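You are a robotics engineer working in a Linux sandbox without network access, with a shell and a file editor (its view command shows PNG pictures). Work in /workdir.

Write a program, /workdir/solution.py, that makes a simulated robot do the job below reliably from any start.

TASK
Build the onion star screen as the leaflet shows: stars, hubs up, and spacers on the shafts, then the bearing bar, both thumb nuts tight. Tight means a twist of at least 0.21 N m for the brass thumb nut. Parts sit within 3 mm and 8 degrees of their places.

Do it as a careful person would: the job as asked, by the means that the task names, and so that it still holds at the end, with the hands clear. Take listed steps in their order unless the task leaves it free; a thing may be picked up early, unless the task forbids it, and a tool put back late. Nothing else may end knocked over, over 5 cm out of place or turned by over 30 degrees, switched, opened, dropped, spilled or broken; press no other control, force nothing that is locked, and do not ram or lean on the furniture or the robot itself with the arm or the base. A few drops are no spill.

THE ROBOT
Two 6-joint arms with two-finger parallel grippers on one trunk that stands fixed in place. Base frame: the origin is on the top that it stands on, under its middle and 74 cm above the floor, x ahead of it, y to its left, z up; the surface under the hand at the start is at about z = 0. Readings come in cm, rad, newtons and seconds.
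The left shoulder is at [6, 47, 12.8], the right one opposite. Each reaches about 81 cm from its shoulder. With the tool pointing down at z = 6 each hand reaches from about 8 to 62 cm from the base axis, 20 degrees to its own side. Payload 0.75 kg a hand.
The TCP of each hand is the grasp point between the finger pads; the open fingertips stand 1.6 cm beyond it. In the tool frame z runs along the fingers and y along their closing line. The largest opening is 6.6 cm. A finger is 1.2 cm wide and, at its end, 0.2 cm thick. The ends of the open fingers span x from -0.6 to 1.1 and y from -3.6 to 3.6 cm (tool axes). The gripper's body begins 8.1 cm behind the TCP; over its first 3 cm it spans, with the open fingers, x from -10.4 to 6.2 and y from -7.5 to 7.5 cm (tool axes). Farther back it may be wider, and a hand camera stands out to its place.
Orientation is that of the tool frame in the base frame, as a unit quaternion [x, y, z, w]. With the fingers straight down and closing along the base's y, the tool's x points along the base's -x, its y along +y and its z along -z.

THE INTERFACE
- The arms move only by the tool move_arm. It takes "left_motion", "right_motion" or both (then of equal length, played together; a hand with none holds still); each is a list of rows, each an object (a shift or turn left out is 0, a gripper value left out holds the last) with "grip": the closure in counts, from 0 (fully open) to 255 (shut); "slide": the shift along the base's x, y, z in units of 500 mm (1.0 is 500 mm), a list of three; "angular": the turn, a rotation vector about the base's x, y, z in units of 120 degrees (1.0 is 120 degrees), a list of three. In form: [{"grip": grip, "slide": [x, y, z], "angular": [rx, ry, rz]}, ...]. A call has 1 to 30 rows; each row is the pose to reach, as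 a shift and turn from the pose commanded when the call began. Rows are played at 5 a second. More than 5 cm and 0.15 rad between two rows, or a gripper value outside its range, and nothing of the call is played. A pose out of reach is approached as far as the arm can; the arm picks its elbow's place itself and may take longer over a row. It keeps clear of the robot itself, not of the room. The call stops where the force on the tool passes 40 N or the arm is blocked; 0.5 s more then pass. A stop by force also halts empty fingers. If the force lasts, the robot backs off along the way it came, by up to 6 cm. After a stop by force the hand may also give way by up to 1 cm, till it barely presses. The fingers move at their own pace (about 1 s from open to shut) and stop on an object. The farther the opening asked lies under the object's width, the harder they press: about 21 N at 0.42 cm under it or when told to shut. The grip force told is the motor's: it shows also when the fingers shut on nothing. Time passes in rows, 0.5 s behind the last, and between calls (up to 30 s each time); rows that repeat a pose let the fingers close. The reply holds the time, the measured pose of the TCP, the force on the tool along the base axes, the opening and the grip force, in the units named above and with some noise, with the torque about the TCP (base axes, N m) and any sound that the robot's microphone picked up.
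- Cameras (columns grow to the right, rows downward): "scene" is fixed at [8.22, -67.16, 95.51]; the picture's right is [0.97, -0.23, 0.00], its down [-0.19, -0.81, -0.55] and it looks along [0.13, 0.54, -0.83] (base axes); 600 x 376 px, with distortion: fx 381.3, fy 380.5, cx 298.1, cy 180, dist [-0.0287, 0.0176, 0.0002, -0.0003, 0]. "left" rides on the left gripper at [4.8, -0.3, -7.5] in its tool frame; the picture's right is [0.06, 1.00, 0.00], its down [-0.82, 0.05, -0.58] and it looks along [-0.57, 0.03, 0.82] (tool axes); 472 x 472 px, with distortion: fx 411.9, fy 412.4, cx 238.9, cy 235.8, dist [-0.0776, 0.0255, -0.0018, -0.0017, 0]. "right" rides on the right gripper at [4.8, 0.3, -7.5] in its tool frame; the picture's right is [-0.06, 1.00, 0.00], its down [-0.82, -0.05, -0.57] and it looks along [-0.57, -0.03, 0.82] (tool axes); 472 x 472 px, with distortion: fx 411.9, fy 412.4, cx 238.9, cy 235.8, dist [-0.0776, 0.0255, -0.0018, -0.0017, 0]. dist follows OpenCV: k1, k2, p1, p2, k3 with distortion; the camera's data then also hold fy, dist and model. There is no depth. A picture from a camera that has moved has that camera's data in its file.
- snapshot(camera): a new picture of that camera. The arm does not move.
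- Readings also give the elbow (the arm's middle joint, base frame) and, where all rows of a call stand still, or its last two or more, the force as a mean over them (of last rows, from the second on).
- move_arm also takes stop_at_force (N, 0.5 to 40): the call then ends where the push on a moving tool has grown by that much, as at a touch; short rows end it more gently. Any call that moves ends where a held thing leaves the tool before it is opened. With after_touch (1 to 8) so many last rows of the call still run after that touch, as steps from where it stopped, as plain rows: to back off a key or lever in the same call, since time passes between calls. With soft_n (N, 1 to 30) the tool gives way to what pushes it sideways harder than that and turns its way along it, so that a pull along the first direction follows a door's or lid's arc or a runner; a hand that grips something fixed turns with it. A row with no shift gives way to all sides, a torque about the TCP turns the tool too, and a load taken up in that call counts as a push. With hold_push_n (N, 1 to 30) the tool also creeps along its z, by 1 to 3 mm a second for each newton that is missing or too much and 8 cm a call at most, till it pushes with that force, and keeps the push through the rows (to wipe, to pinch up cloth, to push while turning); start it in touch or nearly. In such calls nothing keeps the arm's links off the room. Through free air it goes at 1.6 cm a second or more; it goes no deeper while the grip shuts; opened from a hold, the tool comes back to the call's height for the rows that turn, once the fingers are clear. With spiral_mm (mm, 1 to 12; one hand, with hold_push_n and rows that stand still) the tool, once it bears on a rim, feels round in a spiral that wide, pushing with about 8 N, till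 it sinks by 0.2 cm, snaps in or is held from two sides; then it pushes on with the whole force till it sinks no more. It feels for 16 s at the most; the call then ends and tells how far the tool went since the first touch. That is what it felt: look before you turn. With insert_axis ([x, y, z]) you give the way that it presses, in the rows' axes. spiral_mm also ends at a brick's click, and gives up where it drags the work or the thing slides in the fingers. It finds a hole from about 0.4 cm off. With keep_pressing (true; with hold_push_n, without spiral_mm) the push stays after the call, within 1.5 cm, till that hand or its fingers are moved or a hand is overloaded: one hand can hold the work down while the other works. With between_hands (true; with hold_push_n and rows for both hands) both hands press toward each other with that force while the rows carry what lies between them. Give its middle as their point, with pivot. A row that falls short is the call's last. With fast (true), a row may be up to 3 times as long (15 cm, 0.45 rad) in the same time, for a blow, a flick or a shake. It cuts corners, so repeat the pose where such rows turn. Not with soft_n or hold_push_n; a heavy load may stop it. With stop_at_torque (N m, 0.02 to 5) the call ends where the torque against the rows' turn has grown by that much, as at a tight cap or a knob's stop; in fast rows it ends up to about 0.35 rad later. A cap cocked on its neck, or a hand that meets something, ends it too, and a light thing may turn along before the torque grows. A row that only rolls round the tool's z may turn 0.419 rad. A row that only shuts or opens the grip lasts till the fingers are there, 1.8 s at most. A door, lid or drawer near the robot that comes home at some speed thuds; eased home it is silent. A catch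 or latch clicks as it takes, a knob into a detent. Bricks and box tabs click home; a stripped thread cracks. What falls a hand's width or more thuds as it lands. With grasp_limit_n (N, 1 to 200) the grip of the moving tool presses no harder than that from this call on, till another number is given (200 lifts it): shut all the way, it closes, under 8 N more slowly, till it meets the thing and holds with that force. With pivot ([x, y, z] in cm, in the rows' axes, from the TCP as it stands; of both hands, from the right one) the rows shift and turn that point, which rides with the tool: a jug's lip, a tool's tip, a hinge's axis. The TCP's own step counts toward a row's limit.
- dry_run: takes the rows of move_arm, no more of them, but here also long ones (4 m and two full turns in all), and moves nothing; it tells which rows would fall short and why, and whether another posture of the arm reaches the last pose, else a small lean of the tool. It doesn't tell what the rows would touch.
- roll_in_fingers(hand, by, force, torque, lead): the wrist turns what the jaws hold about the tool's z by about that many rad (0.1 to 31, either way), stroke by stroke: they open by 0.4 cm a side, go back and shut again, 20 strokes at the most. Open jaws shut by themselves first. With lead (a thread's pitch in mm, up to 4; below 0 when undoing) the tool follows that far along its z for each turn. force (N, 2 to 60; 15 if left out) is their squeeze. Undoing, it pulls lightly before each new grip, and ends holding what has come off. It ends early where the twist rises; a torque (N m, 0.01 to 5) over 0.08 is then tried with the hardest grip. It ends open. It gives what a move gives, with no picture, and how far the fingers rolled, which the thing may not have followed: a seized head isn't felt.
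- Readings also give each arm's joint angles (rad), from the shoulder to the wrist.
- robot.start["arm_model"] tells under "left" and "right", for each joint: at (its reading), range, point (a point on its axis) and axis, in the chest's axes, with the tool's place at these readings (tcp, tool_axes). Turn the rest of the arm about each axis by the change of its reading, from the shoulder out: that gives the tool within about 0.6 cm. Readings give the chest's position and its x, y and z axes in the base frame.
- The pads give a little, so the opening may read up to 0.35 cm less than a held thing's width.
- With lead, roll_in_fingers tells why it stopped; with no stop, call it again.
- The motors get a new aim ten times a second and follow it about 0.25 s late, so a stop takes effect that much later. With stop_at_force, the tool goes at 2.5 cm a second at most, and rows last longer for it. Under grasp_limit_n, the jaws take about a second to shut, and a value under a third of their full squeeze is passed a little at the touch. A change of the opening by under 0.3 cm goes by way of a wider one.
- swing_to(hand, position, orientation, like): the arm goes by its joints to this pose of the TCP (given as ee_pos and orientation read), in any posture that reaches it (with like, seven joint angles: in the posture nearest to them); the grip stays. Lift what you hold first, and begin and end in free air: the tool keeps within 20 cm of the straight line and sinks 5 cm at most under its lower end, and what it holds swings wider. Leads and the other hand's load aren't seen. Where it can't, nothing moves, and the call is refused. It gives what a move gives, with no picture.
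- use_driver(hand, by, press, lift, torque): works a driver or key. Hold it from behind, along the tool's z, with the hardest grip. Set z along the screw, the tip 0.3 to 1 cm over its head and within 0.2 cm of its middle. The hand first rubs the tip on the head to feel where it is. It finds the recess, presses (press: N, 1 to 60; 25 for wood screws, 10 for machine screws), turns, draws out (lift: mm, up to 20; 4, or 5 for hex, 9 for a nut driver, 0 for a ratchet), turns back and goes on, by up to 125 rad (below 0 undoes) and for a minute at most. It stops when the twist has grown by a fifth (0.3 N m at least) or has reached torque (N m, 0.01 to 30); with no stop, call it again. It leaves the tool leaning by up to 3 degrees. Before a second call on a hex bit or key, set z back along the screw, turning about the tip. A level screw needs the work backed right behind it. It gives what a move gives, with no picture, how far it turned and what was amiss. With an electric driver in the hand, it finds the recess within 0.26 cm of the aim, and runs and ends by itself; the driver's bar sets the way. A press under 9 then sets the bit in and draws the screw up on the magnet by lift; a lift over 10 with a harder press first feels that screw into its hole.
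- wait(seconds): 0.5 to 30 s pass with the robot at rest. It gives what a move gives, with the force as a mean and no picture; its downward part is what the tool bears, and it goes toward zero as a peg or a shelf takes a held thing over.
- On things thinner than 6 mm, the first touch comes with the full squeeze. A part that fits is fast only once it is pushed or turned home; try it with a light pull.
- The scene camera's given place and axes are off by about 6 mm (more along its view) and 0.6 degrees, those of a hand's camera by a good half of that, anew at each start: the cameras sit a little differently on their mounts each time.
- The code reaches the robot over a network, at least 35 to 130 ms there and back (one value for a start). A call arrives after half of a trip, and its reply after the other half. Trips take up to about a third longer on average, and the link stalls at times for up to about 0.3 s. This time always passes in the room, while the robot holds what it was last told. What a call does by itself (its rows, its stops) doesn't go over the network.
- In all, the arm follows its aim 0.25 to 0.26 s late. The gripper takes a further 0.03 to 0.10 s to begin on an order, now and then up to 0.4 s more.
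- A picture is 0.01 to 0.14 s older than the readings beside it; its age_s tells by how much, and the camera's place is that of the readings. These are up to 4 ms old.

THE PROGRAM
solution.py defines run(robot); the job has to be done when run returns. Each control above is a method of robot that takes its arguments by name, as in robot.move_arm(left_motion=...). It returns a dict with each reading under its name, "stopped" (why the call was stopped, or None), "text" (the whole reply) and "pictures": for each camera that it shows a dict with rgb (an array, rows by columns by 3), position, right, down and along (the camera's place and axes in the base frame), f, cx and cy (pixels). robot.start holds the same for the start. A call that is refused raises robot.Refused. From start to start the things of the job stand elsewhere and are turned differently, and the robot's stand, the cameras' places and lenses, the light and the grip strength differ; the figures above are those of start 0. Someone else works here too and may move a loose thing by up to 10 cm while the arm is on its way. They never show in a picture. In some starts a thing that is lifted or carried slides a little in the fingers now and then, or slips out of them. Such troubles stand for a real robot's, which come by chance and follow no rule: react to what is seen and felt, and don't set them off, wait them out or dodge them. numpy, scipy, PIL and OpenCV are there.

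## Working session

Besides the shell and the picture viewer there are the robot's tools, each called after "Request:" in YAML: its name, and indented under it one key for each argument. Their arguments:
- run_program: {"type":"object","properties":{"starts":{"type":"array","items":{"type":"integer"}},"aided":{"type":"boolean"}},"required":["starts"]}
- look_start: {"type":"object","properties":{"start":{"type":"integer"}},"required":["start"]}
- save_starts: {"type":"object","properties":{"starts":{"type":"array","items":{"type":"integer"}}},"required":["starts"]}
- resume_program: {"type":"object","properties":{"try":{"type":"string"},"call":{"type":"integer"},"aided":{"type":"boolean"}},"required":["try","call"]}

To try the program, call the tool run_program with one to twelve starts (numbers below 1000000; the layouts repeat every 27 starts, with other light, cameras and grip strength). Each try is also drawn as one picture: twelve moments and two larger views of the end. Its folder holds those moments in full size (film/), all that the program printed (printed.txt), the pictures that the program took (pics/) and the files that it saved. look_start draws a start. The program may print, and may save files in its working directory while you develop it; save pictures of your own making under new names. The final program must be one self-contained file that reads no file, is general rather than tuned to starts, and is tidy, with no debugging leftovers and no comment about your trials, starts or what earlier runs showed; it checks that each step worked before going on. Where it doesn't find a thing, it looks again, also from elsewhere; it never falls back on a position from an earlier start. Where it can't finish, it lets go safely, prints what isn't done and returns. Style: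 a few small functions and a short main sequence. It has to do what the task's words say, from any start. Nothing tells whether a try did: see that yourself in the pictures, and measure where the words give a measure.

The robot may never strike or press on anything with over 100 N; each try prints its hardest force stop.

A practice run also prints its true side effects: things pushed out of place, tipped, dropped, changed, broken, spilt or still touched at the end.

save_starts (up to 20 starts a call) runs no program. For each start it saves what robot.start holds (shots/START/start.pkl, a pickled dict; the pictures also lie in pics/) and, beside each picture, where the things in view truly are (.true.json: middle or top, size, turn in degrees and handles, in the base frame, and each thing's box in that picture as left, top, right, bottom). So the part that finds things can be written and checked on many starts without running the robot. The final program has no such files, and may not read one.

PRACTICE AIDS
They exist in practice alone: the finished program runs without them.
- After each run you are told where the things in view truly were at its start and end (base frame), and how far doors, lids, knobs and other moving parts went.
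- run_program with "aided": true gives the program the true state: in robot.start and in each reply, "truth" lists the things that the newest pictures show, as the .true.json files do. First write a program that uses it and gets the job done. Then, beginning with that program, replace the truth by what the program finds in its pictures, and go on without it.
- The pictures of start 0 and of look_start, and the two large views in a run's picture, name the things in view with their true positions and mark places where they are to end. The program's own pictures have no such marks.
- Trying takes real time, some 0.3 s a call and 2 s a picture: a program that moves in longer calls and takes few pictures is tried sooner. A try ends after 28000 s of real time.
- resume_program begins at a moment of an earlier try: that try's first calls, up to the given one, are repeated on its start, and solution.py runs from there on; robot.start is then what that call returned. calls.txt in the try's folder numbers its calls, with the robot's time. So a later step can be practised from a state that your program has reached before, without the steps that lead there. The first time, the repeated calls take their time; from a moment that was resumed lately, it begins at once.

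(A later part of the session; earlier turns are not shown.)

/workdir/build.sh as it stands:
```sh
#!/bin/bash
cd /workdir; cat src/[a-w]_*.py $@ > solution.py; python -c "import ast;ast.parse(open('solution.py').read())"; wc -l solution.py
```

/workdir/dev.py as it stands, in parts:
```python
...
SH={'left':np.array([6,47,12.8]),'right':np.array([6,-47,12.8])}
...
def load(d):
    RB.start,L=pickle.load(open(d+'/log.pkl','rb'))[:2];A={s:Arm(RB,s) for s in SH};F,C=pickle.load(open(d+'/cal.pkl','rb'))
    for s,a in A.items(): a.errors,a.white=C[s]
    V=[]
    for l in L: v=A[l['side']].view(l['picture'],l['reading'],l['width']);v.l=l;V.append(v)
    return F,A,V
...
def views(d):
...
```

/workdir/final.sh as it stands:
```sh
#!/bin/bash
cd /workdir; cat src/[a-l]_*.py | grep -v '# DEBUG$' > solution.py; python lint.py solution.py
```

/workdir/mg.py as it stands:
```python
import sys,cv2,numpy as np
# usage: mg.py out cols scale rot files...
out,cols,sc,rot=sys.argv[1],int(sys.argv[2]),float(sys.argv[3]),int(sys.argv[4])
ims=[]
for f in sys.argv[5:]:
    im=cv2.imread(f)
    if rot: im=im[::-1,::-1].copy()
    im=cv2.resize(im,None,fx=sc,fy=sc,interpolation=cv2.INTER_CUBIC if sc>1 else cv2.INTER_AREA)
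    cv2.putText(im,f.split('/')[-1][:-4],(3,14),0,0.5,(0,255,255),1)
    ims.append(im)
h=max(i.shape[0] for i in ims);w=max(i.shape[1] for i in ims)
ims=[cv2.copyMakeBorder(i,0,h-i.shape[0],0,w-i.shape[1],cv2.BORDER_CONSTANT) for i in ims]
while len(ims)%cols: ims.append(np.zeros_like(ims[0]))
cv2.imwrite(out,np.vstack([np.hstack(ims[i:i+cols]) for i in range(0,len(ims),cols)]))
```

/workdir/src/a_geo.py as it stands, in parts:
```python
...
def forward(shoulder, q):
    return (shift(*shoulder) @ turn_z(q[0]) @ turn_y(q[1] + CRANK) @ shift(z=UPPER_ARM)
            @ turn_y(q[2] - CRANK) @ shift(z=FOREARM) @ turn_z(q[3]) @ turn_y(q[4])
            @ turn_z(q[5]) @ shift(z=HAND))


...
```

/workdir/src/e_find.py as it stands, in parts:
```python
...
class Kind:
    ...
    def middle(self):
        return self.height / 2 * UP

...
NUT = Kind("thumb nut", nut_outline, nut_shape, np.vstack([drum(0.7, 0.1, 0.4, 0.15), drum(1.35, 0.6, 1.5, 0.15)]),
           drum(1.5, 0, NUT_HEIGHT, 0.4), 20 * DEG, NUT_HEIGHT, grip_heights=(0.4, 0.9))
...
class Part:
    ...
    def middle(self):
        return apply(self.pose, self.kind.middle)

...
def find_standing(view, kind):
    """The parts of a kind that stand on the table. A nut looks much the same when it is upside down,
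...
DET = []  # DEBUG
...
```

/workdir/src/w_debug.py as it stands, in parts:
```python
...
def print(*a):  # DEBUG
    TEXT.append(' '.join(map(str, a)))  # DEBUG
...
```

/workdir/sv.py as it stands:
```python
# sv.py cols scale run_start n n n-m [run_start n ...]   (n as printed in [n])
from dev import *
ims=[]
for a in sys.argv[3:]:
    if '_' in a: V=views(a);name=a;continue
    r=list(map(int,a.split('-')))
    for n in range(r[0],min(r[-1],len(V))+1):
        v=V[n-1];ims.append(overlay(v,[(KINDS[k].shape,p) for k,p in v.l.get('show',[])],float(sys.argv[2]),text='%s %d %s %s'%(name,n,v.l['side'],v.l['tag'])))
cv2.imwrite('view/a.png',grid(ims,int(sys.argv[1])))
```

```bash
cd /workdir && export OMP_NUM_THREADS=1 && grep -B12 -A6 "lagging 0.95 " runs/036_start14/log.txt | cut -c1-140; grep -h "^  \[1[01][0-9]\] \(seated\|sink\|hold\)" runs/036_start3/log.txt | tail -22
```

```text
  [109] settle 1 [[-0.13, 0.06, 0.27]]
  [110] pre [0.04, -0.04, -0.06, -0.0, 0.1, -0.2] 0.9
  [110] down [-0.18, 0.05, 0.09] [1.3, 0.3, 3.8]
  [111] hold [0.03, 0.09, -0.05, -0.3, -0.1, -0.1] sup 0.88 w 2.81 24.9
  [112] hold [-0.04, 0.0, 0.04, -0.0, 0.1, 0.2] sup 0.83 w 2.81 25.1
  [112] settle 1 [[0.04, 0.11, 0.0], [0.04, 0.12, 0.0]]
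  [113] hold [-0.0, -0.0, 0.0, -0.0, 0.0, 0.1] sup 0.83 w 2.81 24.9
  [113] sink 13.5 [0.18, -0.09, 0.16, -0.1, -0.1, 0.1] [-0.6, 0.5, 3.3] 3.0
  [113] lagging 0.5 [-1.1, 0.7, 5.9]
  [113] sink 11.87 [0.19, 0.01, -0.16, 0.1, -0.2, 0.0] [-1.3, -1.0, 4.5] 3.0
  [113] sink 11.17 [0.2, 0.01, 0.48, 0.2, -0.3, -0.1] [0.2, -0.3, 11.7] 3.0
  [113] fall 0.0 heading 49.87
  [113] lagging 0.95 [-3.4, -4.6, 15.4]
  [113] sink 10.61 [0.22, 0.02, 0.95, -0.0, -0.7, -0.1] [-3.4, -4.6, 15.4] 3.5
  [113] WIGGLED 10.61 [0.2, 0.02, 0.78, 0.2, -1.0, -0.7] [1.7, 3.4, 7.3]
CHECK 27 orange star call 429
  [115] seated [-0.08, 0.01, 0.06, 0.1, 0.1, -0.7] 0.8 0.9900000095367432
CHECK 28 orange star call 431
== orange star [ 5.9 10.6] from [23.5 12.1  1.2] 0  t 794.4
  [106] hold [-0.01, -0.0, 0.01, -0.1, 0.0, -0.2] sup 0.94 w 2.84 26.2
  [107] hold [0.0, -0.0, -0.0, 0.0, -0.1, -0.3] sup 0.94 w 2.84 26.3
  [107] sink 13.5 [-0.11, 0.06, -0.14, 0.1, 0.4, 0.1] [1.8, 1.9, 2.5] 3.5
  [107] sink 11.87 [-0.03, 0.01, -0.01, -0.0, -0.0, -0.1] [1.7, 1.1, 4.5] 3.5
  [107] sink 11.17 [0.0, 0.03, 0.19, -0.0, -0.0, -0.2] [1.0, 1.0, 3.8] 3.5
  [107] sink 10.61 [-0.03, 0.02, 0.14, -0.0, -0.0, -0.2] [1.7, 2.0, 3.8] 3.5
  [108] seated [0.01, 0.03, -0.19, -0.0, -0.3, -0.0] 0.75 0.9800000190734863
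  [111] hold [-0.01, -0.13, -0.04, -0.1, -0.2, 0.0] sup 0.87 w 2.81 25.9
  [112] hold [-0.04, 0.01, 0.04, 0.1, 0.1, 0.4] sup 0.81 w 2.81 25.9
  [113] hold [-0.02, 0.01, 0.02, 0.2, -0.2, 0.3] sup 0.81 w 2.81 26.2
  [113] sink 13.5 [0.0, 0.02, -0.07, 0.1, 0.3, 0.2] [0.1, 0.5, 3.8] 3.1
  [113] sink 11.87 [-0.01, -0.01, 0.03, 0.1, 0.3, 0.1] [0.1, 1.1, 4.1] 3.1
  [113] sink 11.17 [-0.01, -0.04, -0.03, -0.1, 0.1, -0.0] [0.3, 0.2, 3.2] 3.1
  [113] sink 10.61 [-0.05, -0.03, 0.06, -0.0, -0.0, -0.2] [0.3, 1.0, 5.5] 3.2
  [114] seated [-0.11, -0.06, 0.04, 0.2, -0.0, -0.0] 0.8 0.9800000190734863
  [117] hold [-0.0, -0.11, -0.05, -0.2, -0.3, -0.5] sup 0.89 w 2.87 25.5
  [118] hold [-0.02, -0.0, 0.01, 0.0, 0.2, 0.1] sup 0.9 w 2.87 25.9
  [119] hold [0.0, -0.0, -0.0, -0.1, 0.0, -0.0] sup 0.85 w 2.87 25.9
  [119] sink 13.5 [-0.06, 0.11, -0.41, -0.1, 0.0, -0.4] [2.7, -7.2, 1.5] 2.4
  [119] sink 11.87 [0.02, 0.1, 0.1, -0.3, 0.0, -0.4] [1.7, -3.0, 3.3] 2.4
  [119] sink 11.17 [0.06, 0.1, 0.13, -0.4, 0.0, -0.4] [2.7, -3.2, 4.2] 2.4
  [119] sink 10.61 [0.06, 0.07, 0.29, -0.5, 0.2, -0.4] [2.2, -3.0, 4.5] 3.5
```

```bash
cd /workdir && export OMP_NUM_THREADS=1 && ./final.sh; ./build.sh
```

```text
unused local bar_outline ['_eye']
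unused []
undefined set()
1595 lines 159 functions
1677 solution.py
```

Request:
run_program:
  starts: [62,63,64,65,66,67,68,69,70,71,72,73]

```text
start 62: the program ran to its end; ended at 1362 s after 736 calls; force stops 0; side effects: none; picture: runs/037_start62/film.png
truly, at the start (base frame, cm): cleaning star middle [17.7, 34.3, 1.1], turned 78.0 degrees; hex spacer middle [40.3, 9.6, 1.1], turned 8.0 degrees; cleaning star middle [46.4, -9.0, 1.1], turned 168.0 degrees; hex spacer middle [18.2, 14.4, 1.1], turned 143.0 degrees; cleaning star middle [52.6, -47.5, 1.1], turned 70.0 degrees; hex spacer middle [22.2, -23.5, 1.1], turned -164.0 degrees; cleaning star middle [22.0, 5.8, 1.1], turned 171.0 degrees; hex spacer middle [29.9, 15.6, 1.1], turned -22.0 degrees; cleaning star middle [31.0, -45.3, 1.1], turned 163.0 degrees; hex spacer middle [37.6, 15.7, 1.1], turned -121.0 degrees; cleaning star middle [36.7, -32.7, 1.1], turned 162.0 degrees; hex spacer middle [47.1, -27.5, 1.1], turned 133.0 degrees; cleaning star middle [36.7, 31.8, 1.1], turned -48.0 degrees; bearing bar middle [49.7, 17.9, 1.8], turned -90.0 degrees; brass thumb nut middle [46.4, -35.1, 0.8], turned -129.0 degrees; brass thumb nut middle [56.2, -33.5, 0.8], turned 72.0 degrees
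truly, at the end (base frame, cm): cleaning star middle [32.5, -0.1, 2.9], turned -30.0 degrees; hex spacer middle [32.5, -6.0, 7.3], turned 28.0 degrees; cleaning star middle [32.5, -11.9, 11.6], turned -150.0 degrees; hex spacer middle [32.5, -6.0, 2.9], turned -150.0 degrees; cleaning star middle [32.5, -6.0, 5.1], turned -151.0 degrees; cleaning star middle [32.5, -11.9, 2.9], turned 150.0 degrees; hex spacer middle [32.5, -11.9, 9.4], turned 149.0 degrees; cleaning star middle [32.5, -0.1, 11.6], turned 150.0 degrees; hex spacer middle [32.5, -0.1, 5.1], turned 30.0 degrees; cleaning star middle [32.5, -6.0, 9.4], turned -148.0 degrees; hex spacer middle [32.5, -0.1, 9.4], turned -151.0 degrees; cleaning star middle [32.5, -11.9, 7.3], turned -150.0 degrees; hex spacer middle [32.5, -11.9, 5.1], turned 150.0 degrees; cleaning star middle [32.5, -0.1, 7.3], turned -89.0 degrees; bearing bar middle [32.5, -6.1, 13.4], turned -90.0 degrees; brass thumb nut middle [32.5, -17.8, 14.6], turned -125.0 degrees
ALL DONE

start 63: the program ran to its end; ended at 1470 s after 711 calls; force stops 0; side effects: none; picture: runs/037_start63/film.png
truly, at the start (base frame, cm): cleaning star middle [24.9, 49.4, 1.1], turned -17.0 degrees; hex spacer middle [18.9, 13.4, 1.1], turned 12.0 degrees; cleaning star middle [17.6, 0.2, 1.1], turned 101.0 degrees; hex spacer middle [47.7, -15.1, 1.1], turned -8.0 degrees; cleaning star middle [38.4, 31.8, 1.1], turned -49.0 degrees; hex spacer middle [43.1, 10.4, 1.1], turned -173.0 degrees; cleaning star middle [10.1, -34.1, 1.1], turned 13.0 degrees; hex spacer middle [40.4, 2.0, 1.1], turned -173.0 degrees; cleaning star middle [19.9, 28.9, 1.1], turned -60.0 degrees; hex spacer middle [61.8, 33.9, 1.1], turned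 35.0 degrees; cleaning star middle [34.9, -26.7, 1.1], turned 125.0 degrees; hex spacer middle [35.8, 20.4, 1.1], turned 88.0 degrees; cleaning star middle [29.1, -14.8, 1.1], turned 87.0 degrees; hex spacer middle [39.1, -5.7, 1.1], turned -129.0 degrees; cleaning star middle [39.0, 46.9, 1.1], turned -160.0 degrees; bearing bar middle [49.5, 29.5, 1.8], turned -90.0 degrees
truly, at the end (base frame, cm): cleaning star middle [32.5, 9.9, 2.9], turned -90.0 degrees; cleaning star middle [32.5, -1.9, 11.6], turned 90.0 degrees; cleaning star middle [32.5, 4.0, 5.1], turned -90.0 degrees; cleaning star middle [32.5, -1.9, 7.3], turned -150.0 degrees; hex spacer middle [32.5, 4.0, 2.9], turned -150.0 degrees; cleaning star middle [32.5, 9.9, 11.6], turned 30.0 degrees; hex spacer middle [32.5, 9.9, 9.4], turned -30.0 degrees; cleaning star middle [32.5, 4.0, 9.4], turned 150.0 degrees; hex spacer middle [32.5, 9.9, 5.1], turned 150.0 degrees; cleaning star middle [32.5, -1.9, 2.9], turned 30.0 degrees; cleaning star middle [32.5, 9.9, 7.3], turned 150.0 degrees; bearing bar middle [32.4, 4.1, 13.4], turned -90.0 degrees; brass thumb nut middle [32.5, 15.8, 14.6], turned 96.0 degrees; brass thumb nut middle [32.5, -7.8, 14.6], turned -41.0 degrees; wooden rest middle [49.5, 29.5, 0.7], turned -90.0 degrees
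ALL DONE

start 64: the program ran to its end; ended at 1337 s after 727 calls; force stops 0; side effects: none; picture: runs/037_start64/film.png
truly, at the start (base frame, cm): cleaning star middle [31.2, 45.3, 1.1], turned 33.0 degrees; hex spacer middle [37.0, 15.4, 1.1], turned 122.0 degrees; cleaning star middle [16.6, -11.5, 1.1], turned 99.0 degrees; hex spacer middle [21.8, 20.0, 1.1], turned -180.0 degrees; cleaning star middle [34.0, 27.0, 1.1], turned -56.0 degrees; hex spacer middle [36.1, 1.3, 1.1], turned -48.0 degrees; cleaning star middle [32.2, -35.7, 1.1], turned 93.0 degrees; hex spacer middle [38.3, -5.4, 1.1], turned 55.0 degrees; cleaning star middle [12.1, 4.0, 1.1], turned -12.0 degrees; hex spacer middle [43.7, 10.9, 1.1], turned -44.0 degrees; cleaning star middle [20.6, -26.3, 1.1], turned 166.0 degrees; hex spacer middle [36.9, 9.2, 1.1], turned -51.0 degrees; cleaning star middle [34.8, -15.8, 1.1], turned -26.0 degrees; hex spacer middle [59.1, -26.6, 1.1], turned -90.0 degrees; cleaning star middle [17.6, 30.8, 1.1], turned -8.0 degrees; bearing bar middle [44.5, 29.5, 1.8], turned -90.0 degrees
truly, at the end (base frame, cm): cleaning star middle [27.5, 9.9, 2.9], turned -30.0 degrees; cleaning star middle [27.5, -1.9, 11.6], turned 91.0 degrees; cleaning star middle [27.5, 4.0, 5.1], turned -89.0 degrees; cleaning star middle [27.5, -1.9, 2.9], turned 150.0 degrees; cleaning star middle [27.5, 9.9, 11.6], turned 30.0 degrees; cleaning star middle [27.5, 4.0, 9.4], turned 150.0 degrees; cleaning star middle [27.5, -1.9, 7.3], turned 31.0 degrees; cleaning star middle [27.5, 9.9, 7.3], turned 90.0 degrees; bearing bar middle [27.5, 4.0, 13.4], turned -90.0 degrees; brass thumb nut middle [27.5, 15.8, 14.6], turned 177.0 degrees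; brass thumb nut middle [27.5, -7.8, 14.6], turned 118.0 degrees; wooden rest middle [44.5, 29.5, 0.7], turned -90.0 degrees
ALL DONE

start 65: the program ran to its end; ended at 1392 s after 710 calls; force stops 0; side effects: none; picture: runs/037_start65/film.png
truly, at the start (base frame, cm): cleaning star middle [23.5, 37.6, 1.1], turned 111.0 degrees; hex spacer middle [43.7, 4.6, 1.1], turned 39.0 degrees; cleaning star middle [10.5, -17.5, 1.1], turned -12.0 degrees; hex spacer middle [49.9, -21.1, 1.1], turned 60.0 degrees; cleaning star middle [16.3, 9.5, 1.1], turned 91.0 degrees; hex spacer middle [53.2, -38.1, 1.1], turned 41.0 degrees; cleaning star middle [28.9, -46.5, 1.1], turned 40.0 degrees; hex spacer middle [26.1, 14.8, 1.1], turned -115.0 degrees; cleaning star middle [23.2, 24.3, 1.1], turned -3.0 degrees; hex spacer middle [40.8, -12.3, 1.1], turned -109.0 degrees; cleaning star middle [40.5, -25.5, 1.1], turned 49.0 degrees; hex spacer middle [49.1, -4.2, 1.1], turned 63.0 degrees; cleaning star middle [22.8, -15.3, 1.1], turned 153.0 degrees; hex spacer middle [62.6, -26.5, 1.1], turned -146.0 degrees; cleaning star middle [35.6, 36.8, 1.1], turned -10.0 degrees; bearing bar middle [49.5, 24.5, 1.8], turned -90.0 degrees
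truly, at the end (base frame, cm): cleaning star middle [32.5, 4.9, 2.9], turned 150.0 degrees; hex spacer middle [32.5, 4.9, 9.4], turned 31.0 degrees; cleaning star middle [32.5, -6.9, 7.3], turned -31.0 degrees; cleaning star middle [32.5, -1.0, 5.1], turned 90.0 degrees; cleaning star middle [32.5, -6.9, 2.9], turned 90.0 degrees; cleaning star middle [32.5, 4.9, 11.6], turned -29.0 degrees; hex spacer middle [32.5, -1.0, 2.9], turned -90.0 degrees; cleaning star middle [32.5, -1.0, 9.4], turned 89.0 degrees; cleaning star middle [32.5, -6.9, 11.6], turned 151.0 degrees; cleaning star middle [32.5, 4.9, 7.3], turned -30.0 degrees; bearing bar middle [32.5, -0.9, 13.4], turned -90.0 degrees; brass thumb nut middle [32.5, 10.8, 14.6], turned -101.0 degrees; brass thumb nut middle [32.5, -12.8, 14.6], turned 139.0 degrees; wooden rest middle [49.5, 24.5, 0.7], turned -90.0 degrees
ALL DONE

start 66: the program ran to its end; ended at 1394 s after 707 calls; force stops 0; side effects: none; picture: runs/037_start66/film.png
truly, at the start (base frame, cm): cleaning star middle [20.1, 41.7, 1.1], turned 108.0 degrees; hex spacer middle [13.4, 20.6, 1.1], turned -120.0 degrees; hex spacer middle [43.6, 10.7, 1.1], turned -105.0 degrees; cleaning star middle [37.1, 22.5, 1.1], turned -61.0 degrees; hex spacer middle [19.0, 5.6, 1.1], turned 134.0 degrees; cleaning star middle [34.8, -39.0, 1.1], turned 147.0 degrees; hex spacer middle [24.8, 1.3, 1.1], turned -147.0 degrees; cleaning star middle [22.2, 27.2, 1.1], turned 83.0 degrees; cleaning star middle [8.0, -30.4, 1.1], turned -152.0 degrees; hex spacer middle [50.5, 4.7, 1.1], turned -4.0 degrees; cleaning star middle [40.4, -8.6, 1.1], turned -129.0 degrees; hex spacer middle [38.5, 1.0, 1.1], turned -100.0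 degrees; cleaning star middle [39.3, 42.2, 1.1], turned 44.0 degrees; bearing bar middle [49.5, 29.5, 1.8], turned -90.0 degrees; brass thumb nut middle [40.9, -20.2, 0.8], turned -127.0 degrees; brass thumb nut middle [63.0, -25.7, 0.8], turned 73.0 degrees
truly, at the end (base frame, cm): cleaning star middle [32.5, 9.9, 7.3], turned 31.0 degrees; cleaning star middle [32.5, -1.9, 7.3], turned -150.0 degrees; hex spacer middle [32.5, 9.9, 9.4], turned -150.0 degrees; cleaning star middle [32.5, 4.0, 5.1], turned -30.0 degrees; cleaning star middle [32.5, -1.9, 2.9], turned -150.0 degrees; hex spacer middle [32.5, 4.0, 2.9], turned -90.0 degrees; cleaning star middle [32.5, 9.9, 11.6], turned 89.0 degrees; hex spacer middle [32.5, -1.9, 9.4], turned 90.0 degrees; cleaning star middle [32.5, 4.0, 9.4], turned -30.0 degrees; cleaning star middle [32.5, -1.9, 11.6], turned 150.0 degrees; hex spacer middle [32.5, -1.9, 5.1], turned -31.0 degrees; cleaning star middle [32.5, 9.9, 2.9], turned -29.0 degrees; bearing bar middle [32.5, 4.0, 13.4], turned -90.0 degrees; brass thumb nut middle [32.5, -7.8, 14.6], turned -121.0 degrees; brass thumb nut middle [32.5, 15.8, 14.6], turned 119.0 degrees; wooden rest middle [49.5, 29.5, 0.7], turned -90.0 degrees
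ALL DONE

start 67: the program ran to its end; ended at 1461 s after 758 calls; force stops 0; side effects: none; picture: runs/037_start67/film.png
truly, at the start (base frame, cm): cleaning star middle [21.4, 44.0, 1.1], turned -7.0 degrees; hex spacer middle [17.4, 19.6, 1.1], turned 136.0 degrees; cleaning star middle [41.6, -10.8, 1.1], turned 179.0 degrees; hex spacer middle [18.1, -2.9, 1.1], turned -14.0 degrees; cleaning star middle [37.4, 16.2, 1.1], turned 22.0 degrees; hex spacer middle [18.6, 27.6, 1.1], turned -92.0 degrees; cleaning star middle [62.0, -34.1, 1.1], turned -64.0 degrees; hex spacer middle [36.5, -25.5, 1.1], turned -78.0 degrees; cleaning star middle [20.7, 9.6, 1.1], turned -139.0 degrees; hex spacer middle [23.2, -10.0, 1.1], turned -16.0 degrees; cleaning star middle [42.5, -41.1, 1.1], turned -18.0 degrees; hex spacer middle [50.1, -24.5, 1.1], turned -118.0 degrees; cleaning star middle [25.8, -47.1, 1.1], turned 133.0 degrees; hex spacer middle [44.1, 4.6, 1.1], turned -48.0 degrees; cleaning star middle [35.1, 42.6, 1.1], turned 80.0 degrees; bearing bar middle [49.5, 24.5, 1.8], turned -90.0 degrees
truly, at the end (base frame, cm): cleaning star middle [32.5, 4.9, 2.9], turned -90.0 degrees; cleaning star middle [32.5, -1.0, 5.1], turned 30.0 degrees; cleaning star middle [32.5, 4.9, 11.6], turned -150.0 degrees; cleaning star middle [32.5, -1.0, 9.4], turned 30.0 degrees; cleaning star middle [32.5, 4.9, 7.3], turned 31.0 degrees; bearing bar middle [32.4, -0.9, 13.4], turned -90.0 degrees; brass thumb nut middle [32.5, 10.8, 14.6], turned -22.0 degrees; wooden rest middle [49.5, 24.5, 0.7], turned -90.0 degrees
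Trying again: the thumb nut isn't as it was.
ALL DONE

start 68: the program ran to its end; ended at 1405 s after 744 calls; force stops 0; side effects: none; picture: runs/037_start68/film.png
truly, at the start (base frame, cm): cleaning star middle [7.9, 32.3, 1.1], turned 120.0 degrees; hex spacer middle [13.9, 22.1, 1.1], turned -120.0 degrees; cleaning star middle [14.7, -24.4, 1.1], turned -86.0 degrees; hex spacer middle [13.4, -0.8, 1.1], turned -67.0 degrees; cleaning star middle [38.4, 12.2, 1.1], turned -45.0 degrees; hex spacer middle [24.9, -24.0, 1.1], turned 100.0 degrees; cleaning star middle [40.0, -35.6, 1.1], turned 72.0 degrees; hex spacer middle [49.1, -42.9, 1.1], turned 6.0 degrees; cleaning star middle [23.3, 12.2, 1.1], turned -178.0 degrees; hex spacer middle [40.5, -3.1, 1.1], turned -7.0 degrees; cleaning star middle [17.4, -37.1, 1.1], turned 93.0 degrees; hex spacer middle [20.2, -11.8, 1.1], turned 32.0 degrees; cleaning star middle [44.7, -24.2, 1.1], turned -167.0 degrees; hex spacer middle [50.5, -4.5, 1.1], turned -93.0 degrees; cleaning star middle [60.8, 27.4, 1.1], turned 77.0 degrees; bearing bar middle [49.5, 19.5, 1.8], turned -90.0 degrees
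truly, at the end (base frame, cm): cleaning star middle [32.5, -0.1, 2.9], turned -30.0 degrees; cleaning star middle [32.5, -11.9, 7.3], turned -90.0 degrees; cleaning star middle [32.5, -6.0, 5.1], turned -30.0 degrees; hex spacer middle [32.5, -11.9, 9.4], turned 90.0 degrees; cleaning star middle [32.5, -11.9, 2.9], turned 90.0 degrees; hex spacer middle [32.5, -11.9, 5.1], turned 91.0 degrees; cleaning star middle [32.5, -0.1, 11.6], turned -150.0 degrees; hex spacer middle [32.5, -0.1, 9.4], turned 30.0 degrees; cleaning star middle [32.5, -6.0, 9.4], turned 92.0 degrees; cleaning star middle [32.5, -11.9, 11.6], turned -149.0 degrees; hex spacer middle [32.5, -6.0, 2.9], turned -150.0 degrees; cleaning star middle [32.5, -0.1, 7.3], turned 30.0 degrees; bearing bar middle [32.5, -6.0, 13.4], turned -90.0 degrees; brass thumb nut middle [32.5, 5.8, 14.6], turned -4.0 degrees; brass thumb nut middle [32.5, -17.8, 14.6], turned 39.0 degrees; wooden rest middle [49.5, 19.5, 0.7], turned -90.0 degrees
Trying again: the spacer has moved.
Trying again: the spacer isn't as it was.
ALL DONE

start 69: the program ran to its end; ended at 1479 s after 768 calls; force stops 0; side effects: none; picture: runs/037_start69/film.png
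truly, at the start (base frame, cm): cleaning star middle [25.4, 23.1, 1.1], turned -114.0 degrees; hex spacer middle [58.7, 22.1, 1.1], turned -74.0 degrees; cleaning star middle [22.0, -6.8, 1.1], turned -116.0 degrees; hex spacer middle [35.6, 23.8, 1.1], turned -47.0 degrees; cleaning star middle [38.0, 12.4, 1.1], turned 176.0 degrees; hex spacer middle [38.8, -13.5, 1.1], turned -70.0 degrees; cleaning star middle [33.8, -45.2, 1.1], turned 48.0 degrees; hex spacer middle [19.7, -20.3, 1.1], turned 148.0 degrees; cleaning star middle [20.1, 9.9, 1.1], turned 170.0 degrees; hex spacer middle [42.0, -5.2, 1.1], turned -40.0 degrees; cleaning star middle [20.1, -44.2, 1.1], turned -91.0 degrees; hex spacer middle [41.1, 4.3, 1.1], turned -30.0 degrees; cleaning star middle [39.2, -29.7, 1.1], turned 102.0 degrees; hex spacer middle [29.4, -21.0, 1.1], turned 39.0 degrees; cleaning star middle [32.4, 36.1, 1.1], turned 36.0 degrees; bearing bar middle [48.7, 18.3, 1.8], turned -92.0 degrees
truly, at the end (base frame, cm): cleaning star middle [32.5, -0.1, 7.3], turned -150.0 degrees; cleaning star middle [32.5, -11.9, 11.6], turned -90.0 degrees; cleaning star middle [32.5, -6.0, 5.1], turned 150.0 degrees; cleaning star middle [32.5, -11.9, 2.9], turned 90.0 degrees; cleaning star middle [32.5, -0.1, 11.6], turned 150.0 degrees; cleaning star middle [32.5, -6.0, 9.4], turned 90.0 degrees; cleaning star middle [32.5, -11.9, 7.3], turned 148.0 degrees; cleaning star middle [32.5, -0.1, 2.9], turned -30.0 degrees; bearing bar middle [32.4, -5.9, 13.4], turned -90.0 degrees; brass thumb nut middle [32.5, -17.8, 14.6], turned -163.0 degrees; brass thumb nut middle [32.5, 5.8, 14.6], turned -122.0 degrees; wooden rest middle [48.7, 18.3, 0.7], turned -92.0 degrees
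Trying again: the thumb nut has moved.
Trying again: the thumb nut isn't as it was.
Trying again: the thumb nut isn't as it was.
Trying again: the thumb nut can't be taken as planned.
ALL DONE

start 70: the program ran to its end; ended at 1430 s after 720 calls; force stops 0; side effects: none; picture: runs/037_start70/film.png
truly, at the start (base frame, cm): cleaning star middle [7.3, 28.4, 1.1], turned -120.0 degrees; hex spacer middle [39.2, 20.8, 1.1], turned -42.0 degrees; cleaning star middle [13.7, -23.3, 1.1], turned 126.0 degrees; hex spacer middle [38.7, -4.7, 1.1], turned -177.0 degrees; cleaning star middle [23.2, 7.1, 1.1], turned 114.0 degrees; hex spacer middle [24.3, -10.8, 1.1], turned 165.0 degrees; cleaning star middle [49.8, -40.6, 1.1], turned 77.0 degrees; hex spacer middle [23.3, -17.2, 1.1], turned 98.0 degrees; cleaning star middle [28.9, 26.8, 1.1], turned 24.0 degrees; hex spacer middle [25.8, -4.8, 1.1], turned 86.0 degrees; cleaning star middle [20.8, -40.5, 1.1], turned 83.0 degrees; hex spacer middle [46.5, -3.5, 1.1], turned -54.0 degrees; cleaning star middle [32.3, -33.8, 1.1], turned 169.0 degrees; hex spacer middle [18.6, -7.1, 1.1], turned 35.0 degrees; cleaning star middle [21.6, 42.9, 1.1], turned 102.0 degrees; bearing bar middle [46.5, 28.9, 1.8], turned -90.0 degrees
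truly, at the end (base frame, cm): cleaning star middle [32.5, 9.9, 7.3], turned 30.0 degrees; cleaning star middle [32.5, -1.9, 11.6], turned 86.0 degrees; cleaning star middle [32.5, 4.0, 5.1], turned 150.0 degrees; cleaning star middle [32.5, -1.9, 2.9], turned 151.0 degrees; cleaning star middle [32.5, 9.9, 11.6], turned 30.0 degrees; hex spacer middle [32.5, 3.9, 2.9], turned 150.0 degrees; cleaning star middle [32.5, 4.0, 9.4], turned -30.0 degrees; cleaning star middle [32.5, -1.9, 7.3], turned -150.0 degrees; hex spacer middle [32.5, 9.9, 9.4], turned 29.0 degrees; cleaning star middle [32.5, 9.9, 2.9], turned 30.0 degrees; bearing bar middle [32.4, 4.1, 13.4], turned -90.0 degrees; brass thumb nut middle [32.5, 15.8, 14.6], turned -102.0 degrees; brass thumb nut middle [32.5, -7.8, 14.6], turned 119.0 degrees; wooden rest middle [46.5, 28.9, 0.7], turned -90.0 degrees
ALL DONE

start 71: the program ran to its end; ended at 1354 s after 733 calls; force stops 0; side effects: none; picture: runs/037_start71/film.png
truly, at the start (base frame, cm): cleaning star middle [6.6, 25.9, 1.1], turned -118.0 degrees; hex spacer middle [49.1, -5.1, 1.1], turned -113.0 degrees; cleaning star middle [12.8, -23.2, 1.1], turned -104.0 degrees; hex spacer middle [49.2, -15.0, 1.1], turned 11.0 degrees; cleaning star middle [34.9, 15.3, 1.1], turned -27.0 degrees; hex spacer middle [49.6, -30.6, 1.1], turned -43.0 degrees; cleaning star middle [37.6, -48.1, 1.1], turned 103.0 degrees; hex spacer middle [32.2, -35.1, 1.1], turned -1.0 degrees; cleaning star middle [19.8, 15.3, 1.1], turned 177.0 degrees; hex spacer middle [41.2, 4.0, 1.1], turned 92.0 degrees; cleaning star middle [19.9, -35.3, 1.1], turned -47.0 degrees; hex spacer middle [21.7, -24.2, 1.1], turned 72.0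 degrees; cleaning star middle [22.4, -4.2, 1.1], turned -53.0 degrees; hex spacer middle [23.8, 5.7, 1.1], turned 34.0 degrees; cleaning star middle [35.3, 29.2, 1.1], turned -166.0 degrees; bearing bar middle [49.5, 19.5, 1.8], turned -90.0 degrees
truly, at the end (base frame, cm): cleaning star middle [32.5, -0.1, 7.3], turned -152.0 degrees; cleaning star middle [32.5, -11.9, 7.3], turned -90.0 degrees; cleaning star middle [32.5, -6.0, 5.1], turned -30.0 degrees; cleaning star middle [32.5, -11.9, 2.9], turned 149.0 degrees; cleaning star middle [32.5, -0.1, 11.6], turned -149.0 degrees; cleaning star middle [32.5, -6.0, 9.4], turned -30.0 degrees; cleaning star middle [32.5, -11.9, 11.6], turned -30.0 degrees; cleaning star middle [32.5, -0.1, 2.9], turned 150.0 degrees; bearing bar middle [32.4, -6.0, 13.4], turned -90.0 degrees; brass thumb nut middle [32.5, -17.8, 14.6], turned -16.0 degrees; brass thumb nut middle [32.5, 5.8, 14.6], turned 59.0 degrees; wooden rest middle [49.5, 19.5, 0.7], turned -90.0 degrees
ALL DONE

start 72: the program ran to its end; ended at 1401 s after 738 calls; force stops 0; side effects: none; picture: runs/037_start72/film.png
truly, at the start (base frame, cm): cleaning star middle [26.9, 31.0, 1.1], turned -69.0 degrees; hex spacer middle [26.4, -3.9, 1.1], turned 59.0 degrees; cleaning star middle [15.5, -25.4, 1.1], turned 108.0 degrees; hex spacer middle [21.1, 4.5, 1.1], turned -3.0 degrees; cleaning star middle [39.0, 17.0, 1.1], turned -56.0 degrees; hex spacer middle [16.1, -10.7, 1.1], turned -117.0 degrees; cleaning star middle [50.4, -48.2, 1.1], turned 24.0 degrees; hex spacer middle [39.7, -21.1, 1.1], turned -122.0 degrees; cleaning star middle [21.2, 17.1, 1.1], turned 2.0 degrees; hex spacer middle [60.9, 20.9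, 1.1], turned 52.0 degrees; cleaning star middle [20.9, -48.5, 1.1], turned 95.0 degrees; hex spacer middle [45.8, 0.0, 1.1], turned -140.0 degrees; cleaning star middle [37.3, -32.3, 1.1], turned 119.0 degrees; hex spacer middle [39.2, 1.6, 1.1], turned 45.0 degrees; cleaning star middle [37.4, 28.7, 1.1], turned 0.0 degrees; bearing bar middle [49.5, 19.5, 1.8], turned -90.0 degrees
truly, at the end (base frame, cm): cleaning star middle [32.5, -0.1, 2.9], turned -90.0 degrees; hex spacer middle [32.5, -6.0, 2.9], turned 30.0 degrees; cleaning star middle [32.5, -11.9, 11.6], turned 90.0 degrees; cleaning star middle [32.5, -6.0, 5.1], turned -90.0 degrees; cleaning star middle [32.5, -11.9, 2.9], turned 91.0 degrees; cleaning star middle [32.5, -0.1, 11.6], turned 30.0 degrees; hex spacer middle [32.5, -0.1, 5.1], turned 90.0 degrees; cleaning star middle [32.5, -6.0, 9.4], turned 151.0 degrees; cleaning star middle [32.5, -11.9, 7.3], turned 149.0 degrees; cleaning star middle [32.5, -0.1, 7.3], turned -28.0 degrees; bearing bar middle [32.5, -6.0, 13.4], turned -90.0 degrees; brass thumb nut middle [32.5, 5.8, 14.6], turned -62.0 degrees; brass thumb nut middle [32.5, -17.8, 14.6], turned 57.0 degrees; wooden rest middle [49.5, 19.5, 0.7], turned -90.0 degrees
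Trying again: the spacer isn't as it was.
Trying again: the green star has moved.
Trying again: the green star isn't as it was.
Trying again: there is no free way for the arm.
ALL DONE

start 73: the program ran to its end; ended at 1364 s after 709 calls; force stops 0; side effects: none; picture: runs/037_start73/film.png
truly, at the start (base frame, cm): cleaning star middle [24.5, 27.0, 1.1], turned -121.0 degrees; hex spacer middle [23.4, 5.6, 1.1], turned 94.0 degrees; cleaning star middle [59.4, -34.3, 1.1], turned -12.0 degrees; hex spacer middle [40.3, 5.4, 1.1], turned 101.0 degrees; cleaning star middle [37.8, 17.4, 1.1], turned -174.0 degrees; hex spacer middle [24.0, -0.7, 1.1], turned -27.0 degrees; cleaning star middle [43.8, -43.7, 1.1], turned -132.0 degrees; hex spacer middle [20.6, -16.1, 1.1], turned 81.0 degrees; cleaning star middle [13.6, 5.8, 1.1], turned -5.0 degrees; hex spacer middle [42.4, -3.7, 1.1], turned -24.0 degrees; cleaning star middle [30.4, -41.5, 1.1], turned -174.0 degrees; hex spacer middle [45.2, -18.5, 1.1], turned 125.0 degrees; cleaning star middle [34.2, -30.0, 1.1], turned 78.0 degrees; hex spacer middle [40.0, -15.6, 1.1], turned -175.0 degrees; cleaning star middle [40.2, 32.3, 1.1], turned 175.0 degrees; bearing bar middle [49.5, 19.5, 1.8], turned -90.0 degrees
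truly, at the end (base frame, cm): cleaning star middle [32.5, -0.1, 7.3], turned -149.0 degrees; cleaning star middle [32.5, -11.9, 7.3], turned -29.0 degrees; hex spacer middle [32.5, -0.1, 5.1], turned -149.0 degrees; cleaning star middle [32.5, -6.0, 5.1], turned 149.0 degrees; cleaning star middle [32.5, -11.9, 2.9], turned -90.0 degrees; cleaning star middle [32.5, -0.1, 11.6], turned 30.0 degrees; cleaning star middle [32.5, -6.0, 9.4], turned -151.0 degrees; cleaning star middle [32.5, -11.9, 11.6], turned 92.0 degrees; cleaning star middle [32.5, -0.1, 2.9], turned 150.0 degrees; bearing bar middle [32.5, -6.0, 13.4], turned -90.0 degrees; brass thumb nut middle [32.5, 5.8, 14.6], turned 20.0 degrees; brass thumb nut middle [32.5, -17.8, 14.6], turned 39.0 degrees; wooden rest middle [49.5, 19.5, 0.7], turned -90.0 degrees
ALL DONE
```

```bash
cd /workdir && export OMP_NUM_THREADS=1; grep -c thud runs/037*/log.txt | tr '\n' ' '; grep -h KEY runs/037*/log.txt | cut -d' ' -f2,3 | sort | uniq -c; grep -h -B4 -A4 "Trying" runs/037_start69/log.txt | cut -c1-130; echo; grep -h -B3 -A4 "Trying" runs/037_start72/log.txt | cut -c1-130; python mg.py view/a.png 4 0.55 0 runs/037_start*/film/11_*.png
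```

```text
runs/037_start62/log.txt:0 runs/037_start63/log.txt:0 runs/037_start64/log.txt:0 runs/037_start65/log.txt:0 runs/037_start66/log.txt:0 runs/037_start67/log.txt:0 runs/037_start68/log.txt:0 runs/037_start69/log.txt:0 runs/037_start70/log.txt:0 runs/037_start71/log.txt:0 runs/037_start72/log.txt:0 runs/037_start73/log.txt:0   [127] inspect [47.04, -31.71, -0.06, 0.0, 0.0, 2.5] moved [-0.03, -0.08, -0.01] 0.83
  [127] plan right 0.51 heading 12.5 tilt 0.03 to lean 0.0
  [127] settle 2 [[-0.06, -0.12, -0.09]]
  [128] pre [0.0, 0.0, 0.0, 0.0, -0.0, 0.0] 0.0
Trying again: the thumb nut has moved.
CHECK 33 thumb nut call 491
== thumb nut [-11.8  13.8] from [ 59.3 -32.6   0.7] 0  t 899.3
Trying again: the thumb nut isn't as it was.
CHECK 34 thumb nut call 494
== thumb nut [-11.8  13.8] from [ 47.  -31.7   0.7] 0  t 908.8
Trying again: the thumb nut isn't as it was.
CHECK 35 thumb nut call 497
== thumb nut [-11.8  13.8] from [ 56.1 -30.    0.8] 0  t 920.4
  [131] inspect [56.13, -30.04, -0.08, -0.0, -0.0, 12.6] moved [0.01, -0.02, -0.09] 0.77
Trying again: the thumb nut can't be taken as planned.
CHECK 36 thumb nut call 499
== thumb nut [-11.8  13.8] from [ 59.2 -32.6   0.7] 0 VIA [ 46. -34.] t 925.6
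  [132] inspect [59.26, -32.64, -0.12, 0.0, 0.0, -12.5] moved [0.08, -0.01, -0.0] 0.79
  [132] plan right 2.15 heading 107.48 tilt 20.01 to lean 0.0

  [48] seated [-0.07, 0.03, -0.02, 0.0, -0.1, -0.3] 0.86 0.9599999785423279
CHECK 6 spacer call 140
== spacer [-5.9  4. ] from [39.3  1.6  0.7] 0  t 259.7
Trying again: the spacer isn't as it was.
CHECK 7 spacer call 143
  [50] seated [-0.09, -0.03, -0.03, -0.0, 0.0, -0.0] 0.33 0.0
  [51] seated [0.03, -0.07, 0.17, 0.1, 0.0, 0.0] 0.19 0.0
  [52] seated [0.01, 0.01, -0.01, -0.0, 0.0, -0.0] 0.14 0.0
--
  [66] plan left 1.68 heading -46.65 tilt 24.92 to lean 0.0
  [66] settle 1 [[0.06, 0.04, 0.21]]
  [67] pre [0.0, 0.0, -0.0, 0.0, 0.0, -0.0] 0.0
Trying again: the green star has moved.
CHECK 13 green star call 216
== green star [-0.  4.] from [38.9 16.9  1.1] 0  t 415.2
Trying again: the green star isn't as it was.
CHECK 14 green star call 218
  [69] seated [0.02, 0.0, 0.03, 0.1, 0.1, -0.2] 0.1 0.0
  [70] seated [0.02, -0.01, 0.03, -0.0, 0.0, -2.0] 0.1 0.0
  [71] seated [0.0, 0.03, -0.07, -0.1, -0.0, -1.4] 0.09 0.0
--
== green star [-0.   8.4] from [ 20.7 -48.6   1. ] 0  t 696.0
  [109] inspect [20.69, -48.57, 0.04, 0.1, 0.0, 4.0] moved [0.04, 0.02, 0.17] 0.59
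  [109] plan right 1.51 heading -6.02 tilt 0.07 to lean 0.0
Trying again: there is no free way for the arm.
CHECK 28 green star call 380
== green star [-0.   8.4] from [ 20.7 -48.6   1.1] 0  t 711.6
  [110] inspect [20.61, -48.63, 0.06, 0.1, 0.1, 3.8] moved [-0.08, -0.06, 0.01] 0.71
  [110] plan right 3.51 heading -6.21 tilt 0.14 to lean 0.0
```

View /workdir/view/a.png

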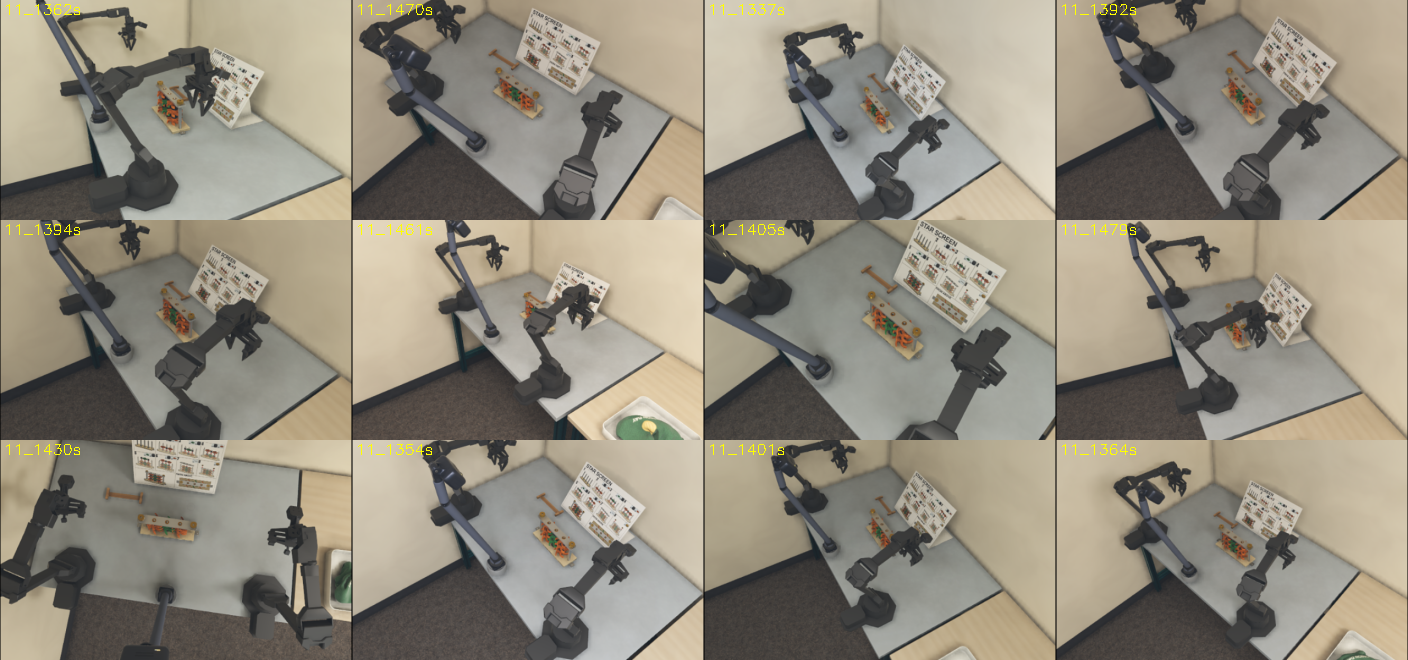

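```bash
cd /workdir && export OMP_NUM_THREADS=1 && cat > t24.py <<'E'
from dev import *
for d in sorted(glob.glob('runs/037_*')):
    M=pickle.load(open(d+'/log.pkl','rb'))[3]
    print(d,[forward(SH[s],[m for m in M if m['side']==s][-1]['joints'])[:3,3].round(0) for s in SH])
V=views('37_69')
for i in (128,129,130):
    DET.clear();r=find_standing(V[i],NUT);print(i,[(p.middle.round(1),round(p.support,2)) for p in r],[(round(d[1],2),round(d[2],2),d[3][:3,3].round(1)) for d in DET])
E
python t24.py; python sv.py 4 0.7 37_69 128-131
```

```text
runs/037_start62 [array([28., 42., 25.]), array([ 28., -42.,  24.])]
runs/037_start63 [array([28., 42., 24.]), array([ 28., -42.,  24.])]
runs/037_start64 [array([28., 42., 24.]), array([ 28., -42.,  24.])]
runs/037_start65 [array([28., 42., 24.]), array([ 28., -42.,  24.])]
runs/037_start66 [array([28., 42., 24.]), array([ 28., -42.,  24.])]
runs/037_start67 [array([28., 42., 24.]), array([ 28., -42.,  24.])]
runs/037_start68 [array([28., 42., 25.]), array([ 28., -42.,  24.])]
runs/037_start69 [array([28., 42., 25.]), array([ 28., -42.,  24.])]
runs/037_start70 [array([28., 42., 24.]), array([ 28., -42.,  26.])]
runs/037_start71 [array([28., 42., 25.]), array([ 28., -42.,  24.])]
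runs/037_start72 [array([28., 42., 24.]), array([ 28., -42.,  24.])]
runs/037_start73 [array([28., 42., 25.]), array([ 28., -42.,  24.])]
128 [(array([ 56.1, -30. ,   0.7]), np.float64(0.78)), (array([ 59.2, -32.6,   0.7]), np.float64(0.74))] [(np.float32(0.82), np.float64(0.9), array([ 59.2, -32.6,  -0.1])), (np.float32(0.8), np.float64(0.97), array([ 56.1, -30. ,  -0.1]))]
129 [(array([ 56.1, -30. ,   0.8]), np.float64(0.82)), (array([ 59.3, -32.6,   0.7]), np.float64(0.5))] [(np.float32(0.86), np.float64(0.95), array([ 56.1, -30. ,   0. ])), (np.float32(0.52), np.float64(0.96), array([ 59.3, -32.6,  -0.1])), (np.float32(0.49), np.float64(0.34), array([ 58.9, -19. ,  -0.1]))]
130 [(array([ 59.2, -32.6,   0.7]), np.float64(0.84)), (array([ 56.1, -30. ,   0.7]), np.float64(0.78))] [(np.float32(0.88), np.float64(0.95), array([ 59.2, -32.6,  -0.1])), (np.float32(0.81), np.float64(0.96), array([ 56.1, -30. ,  -0.1]))]
```

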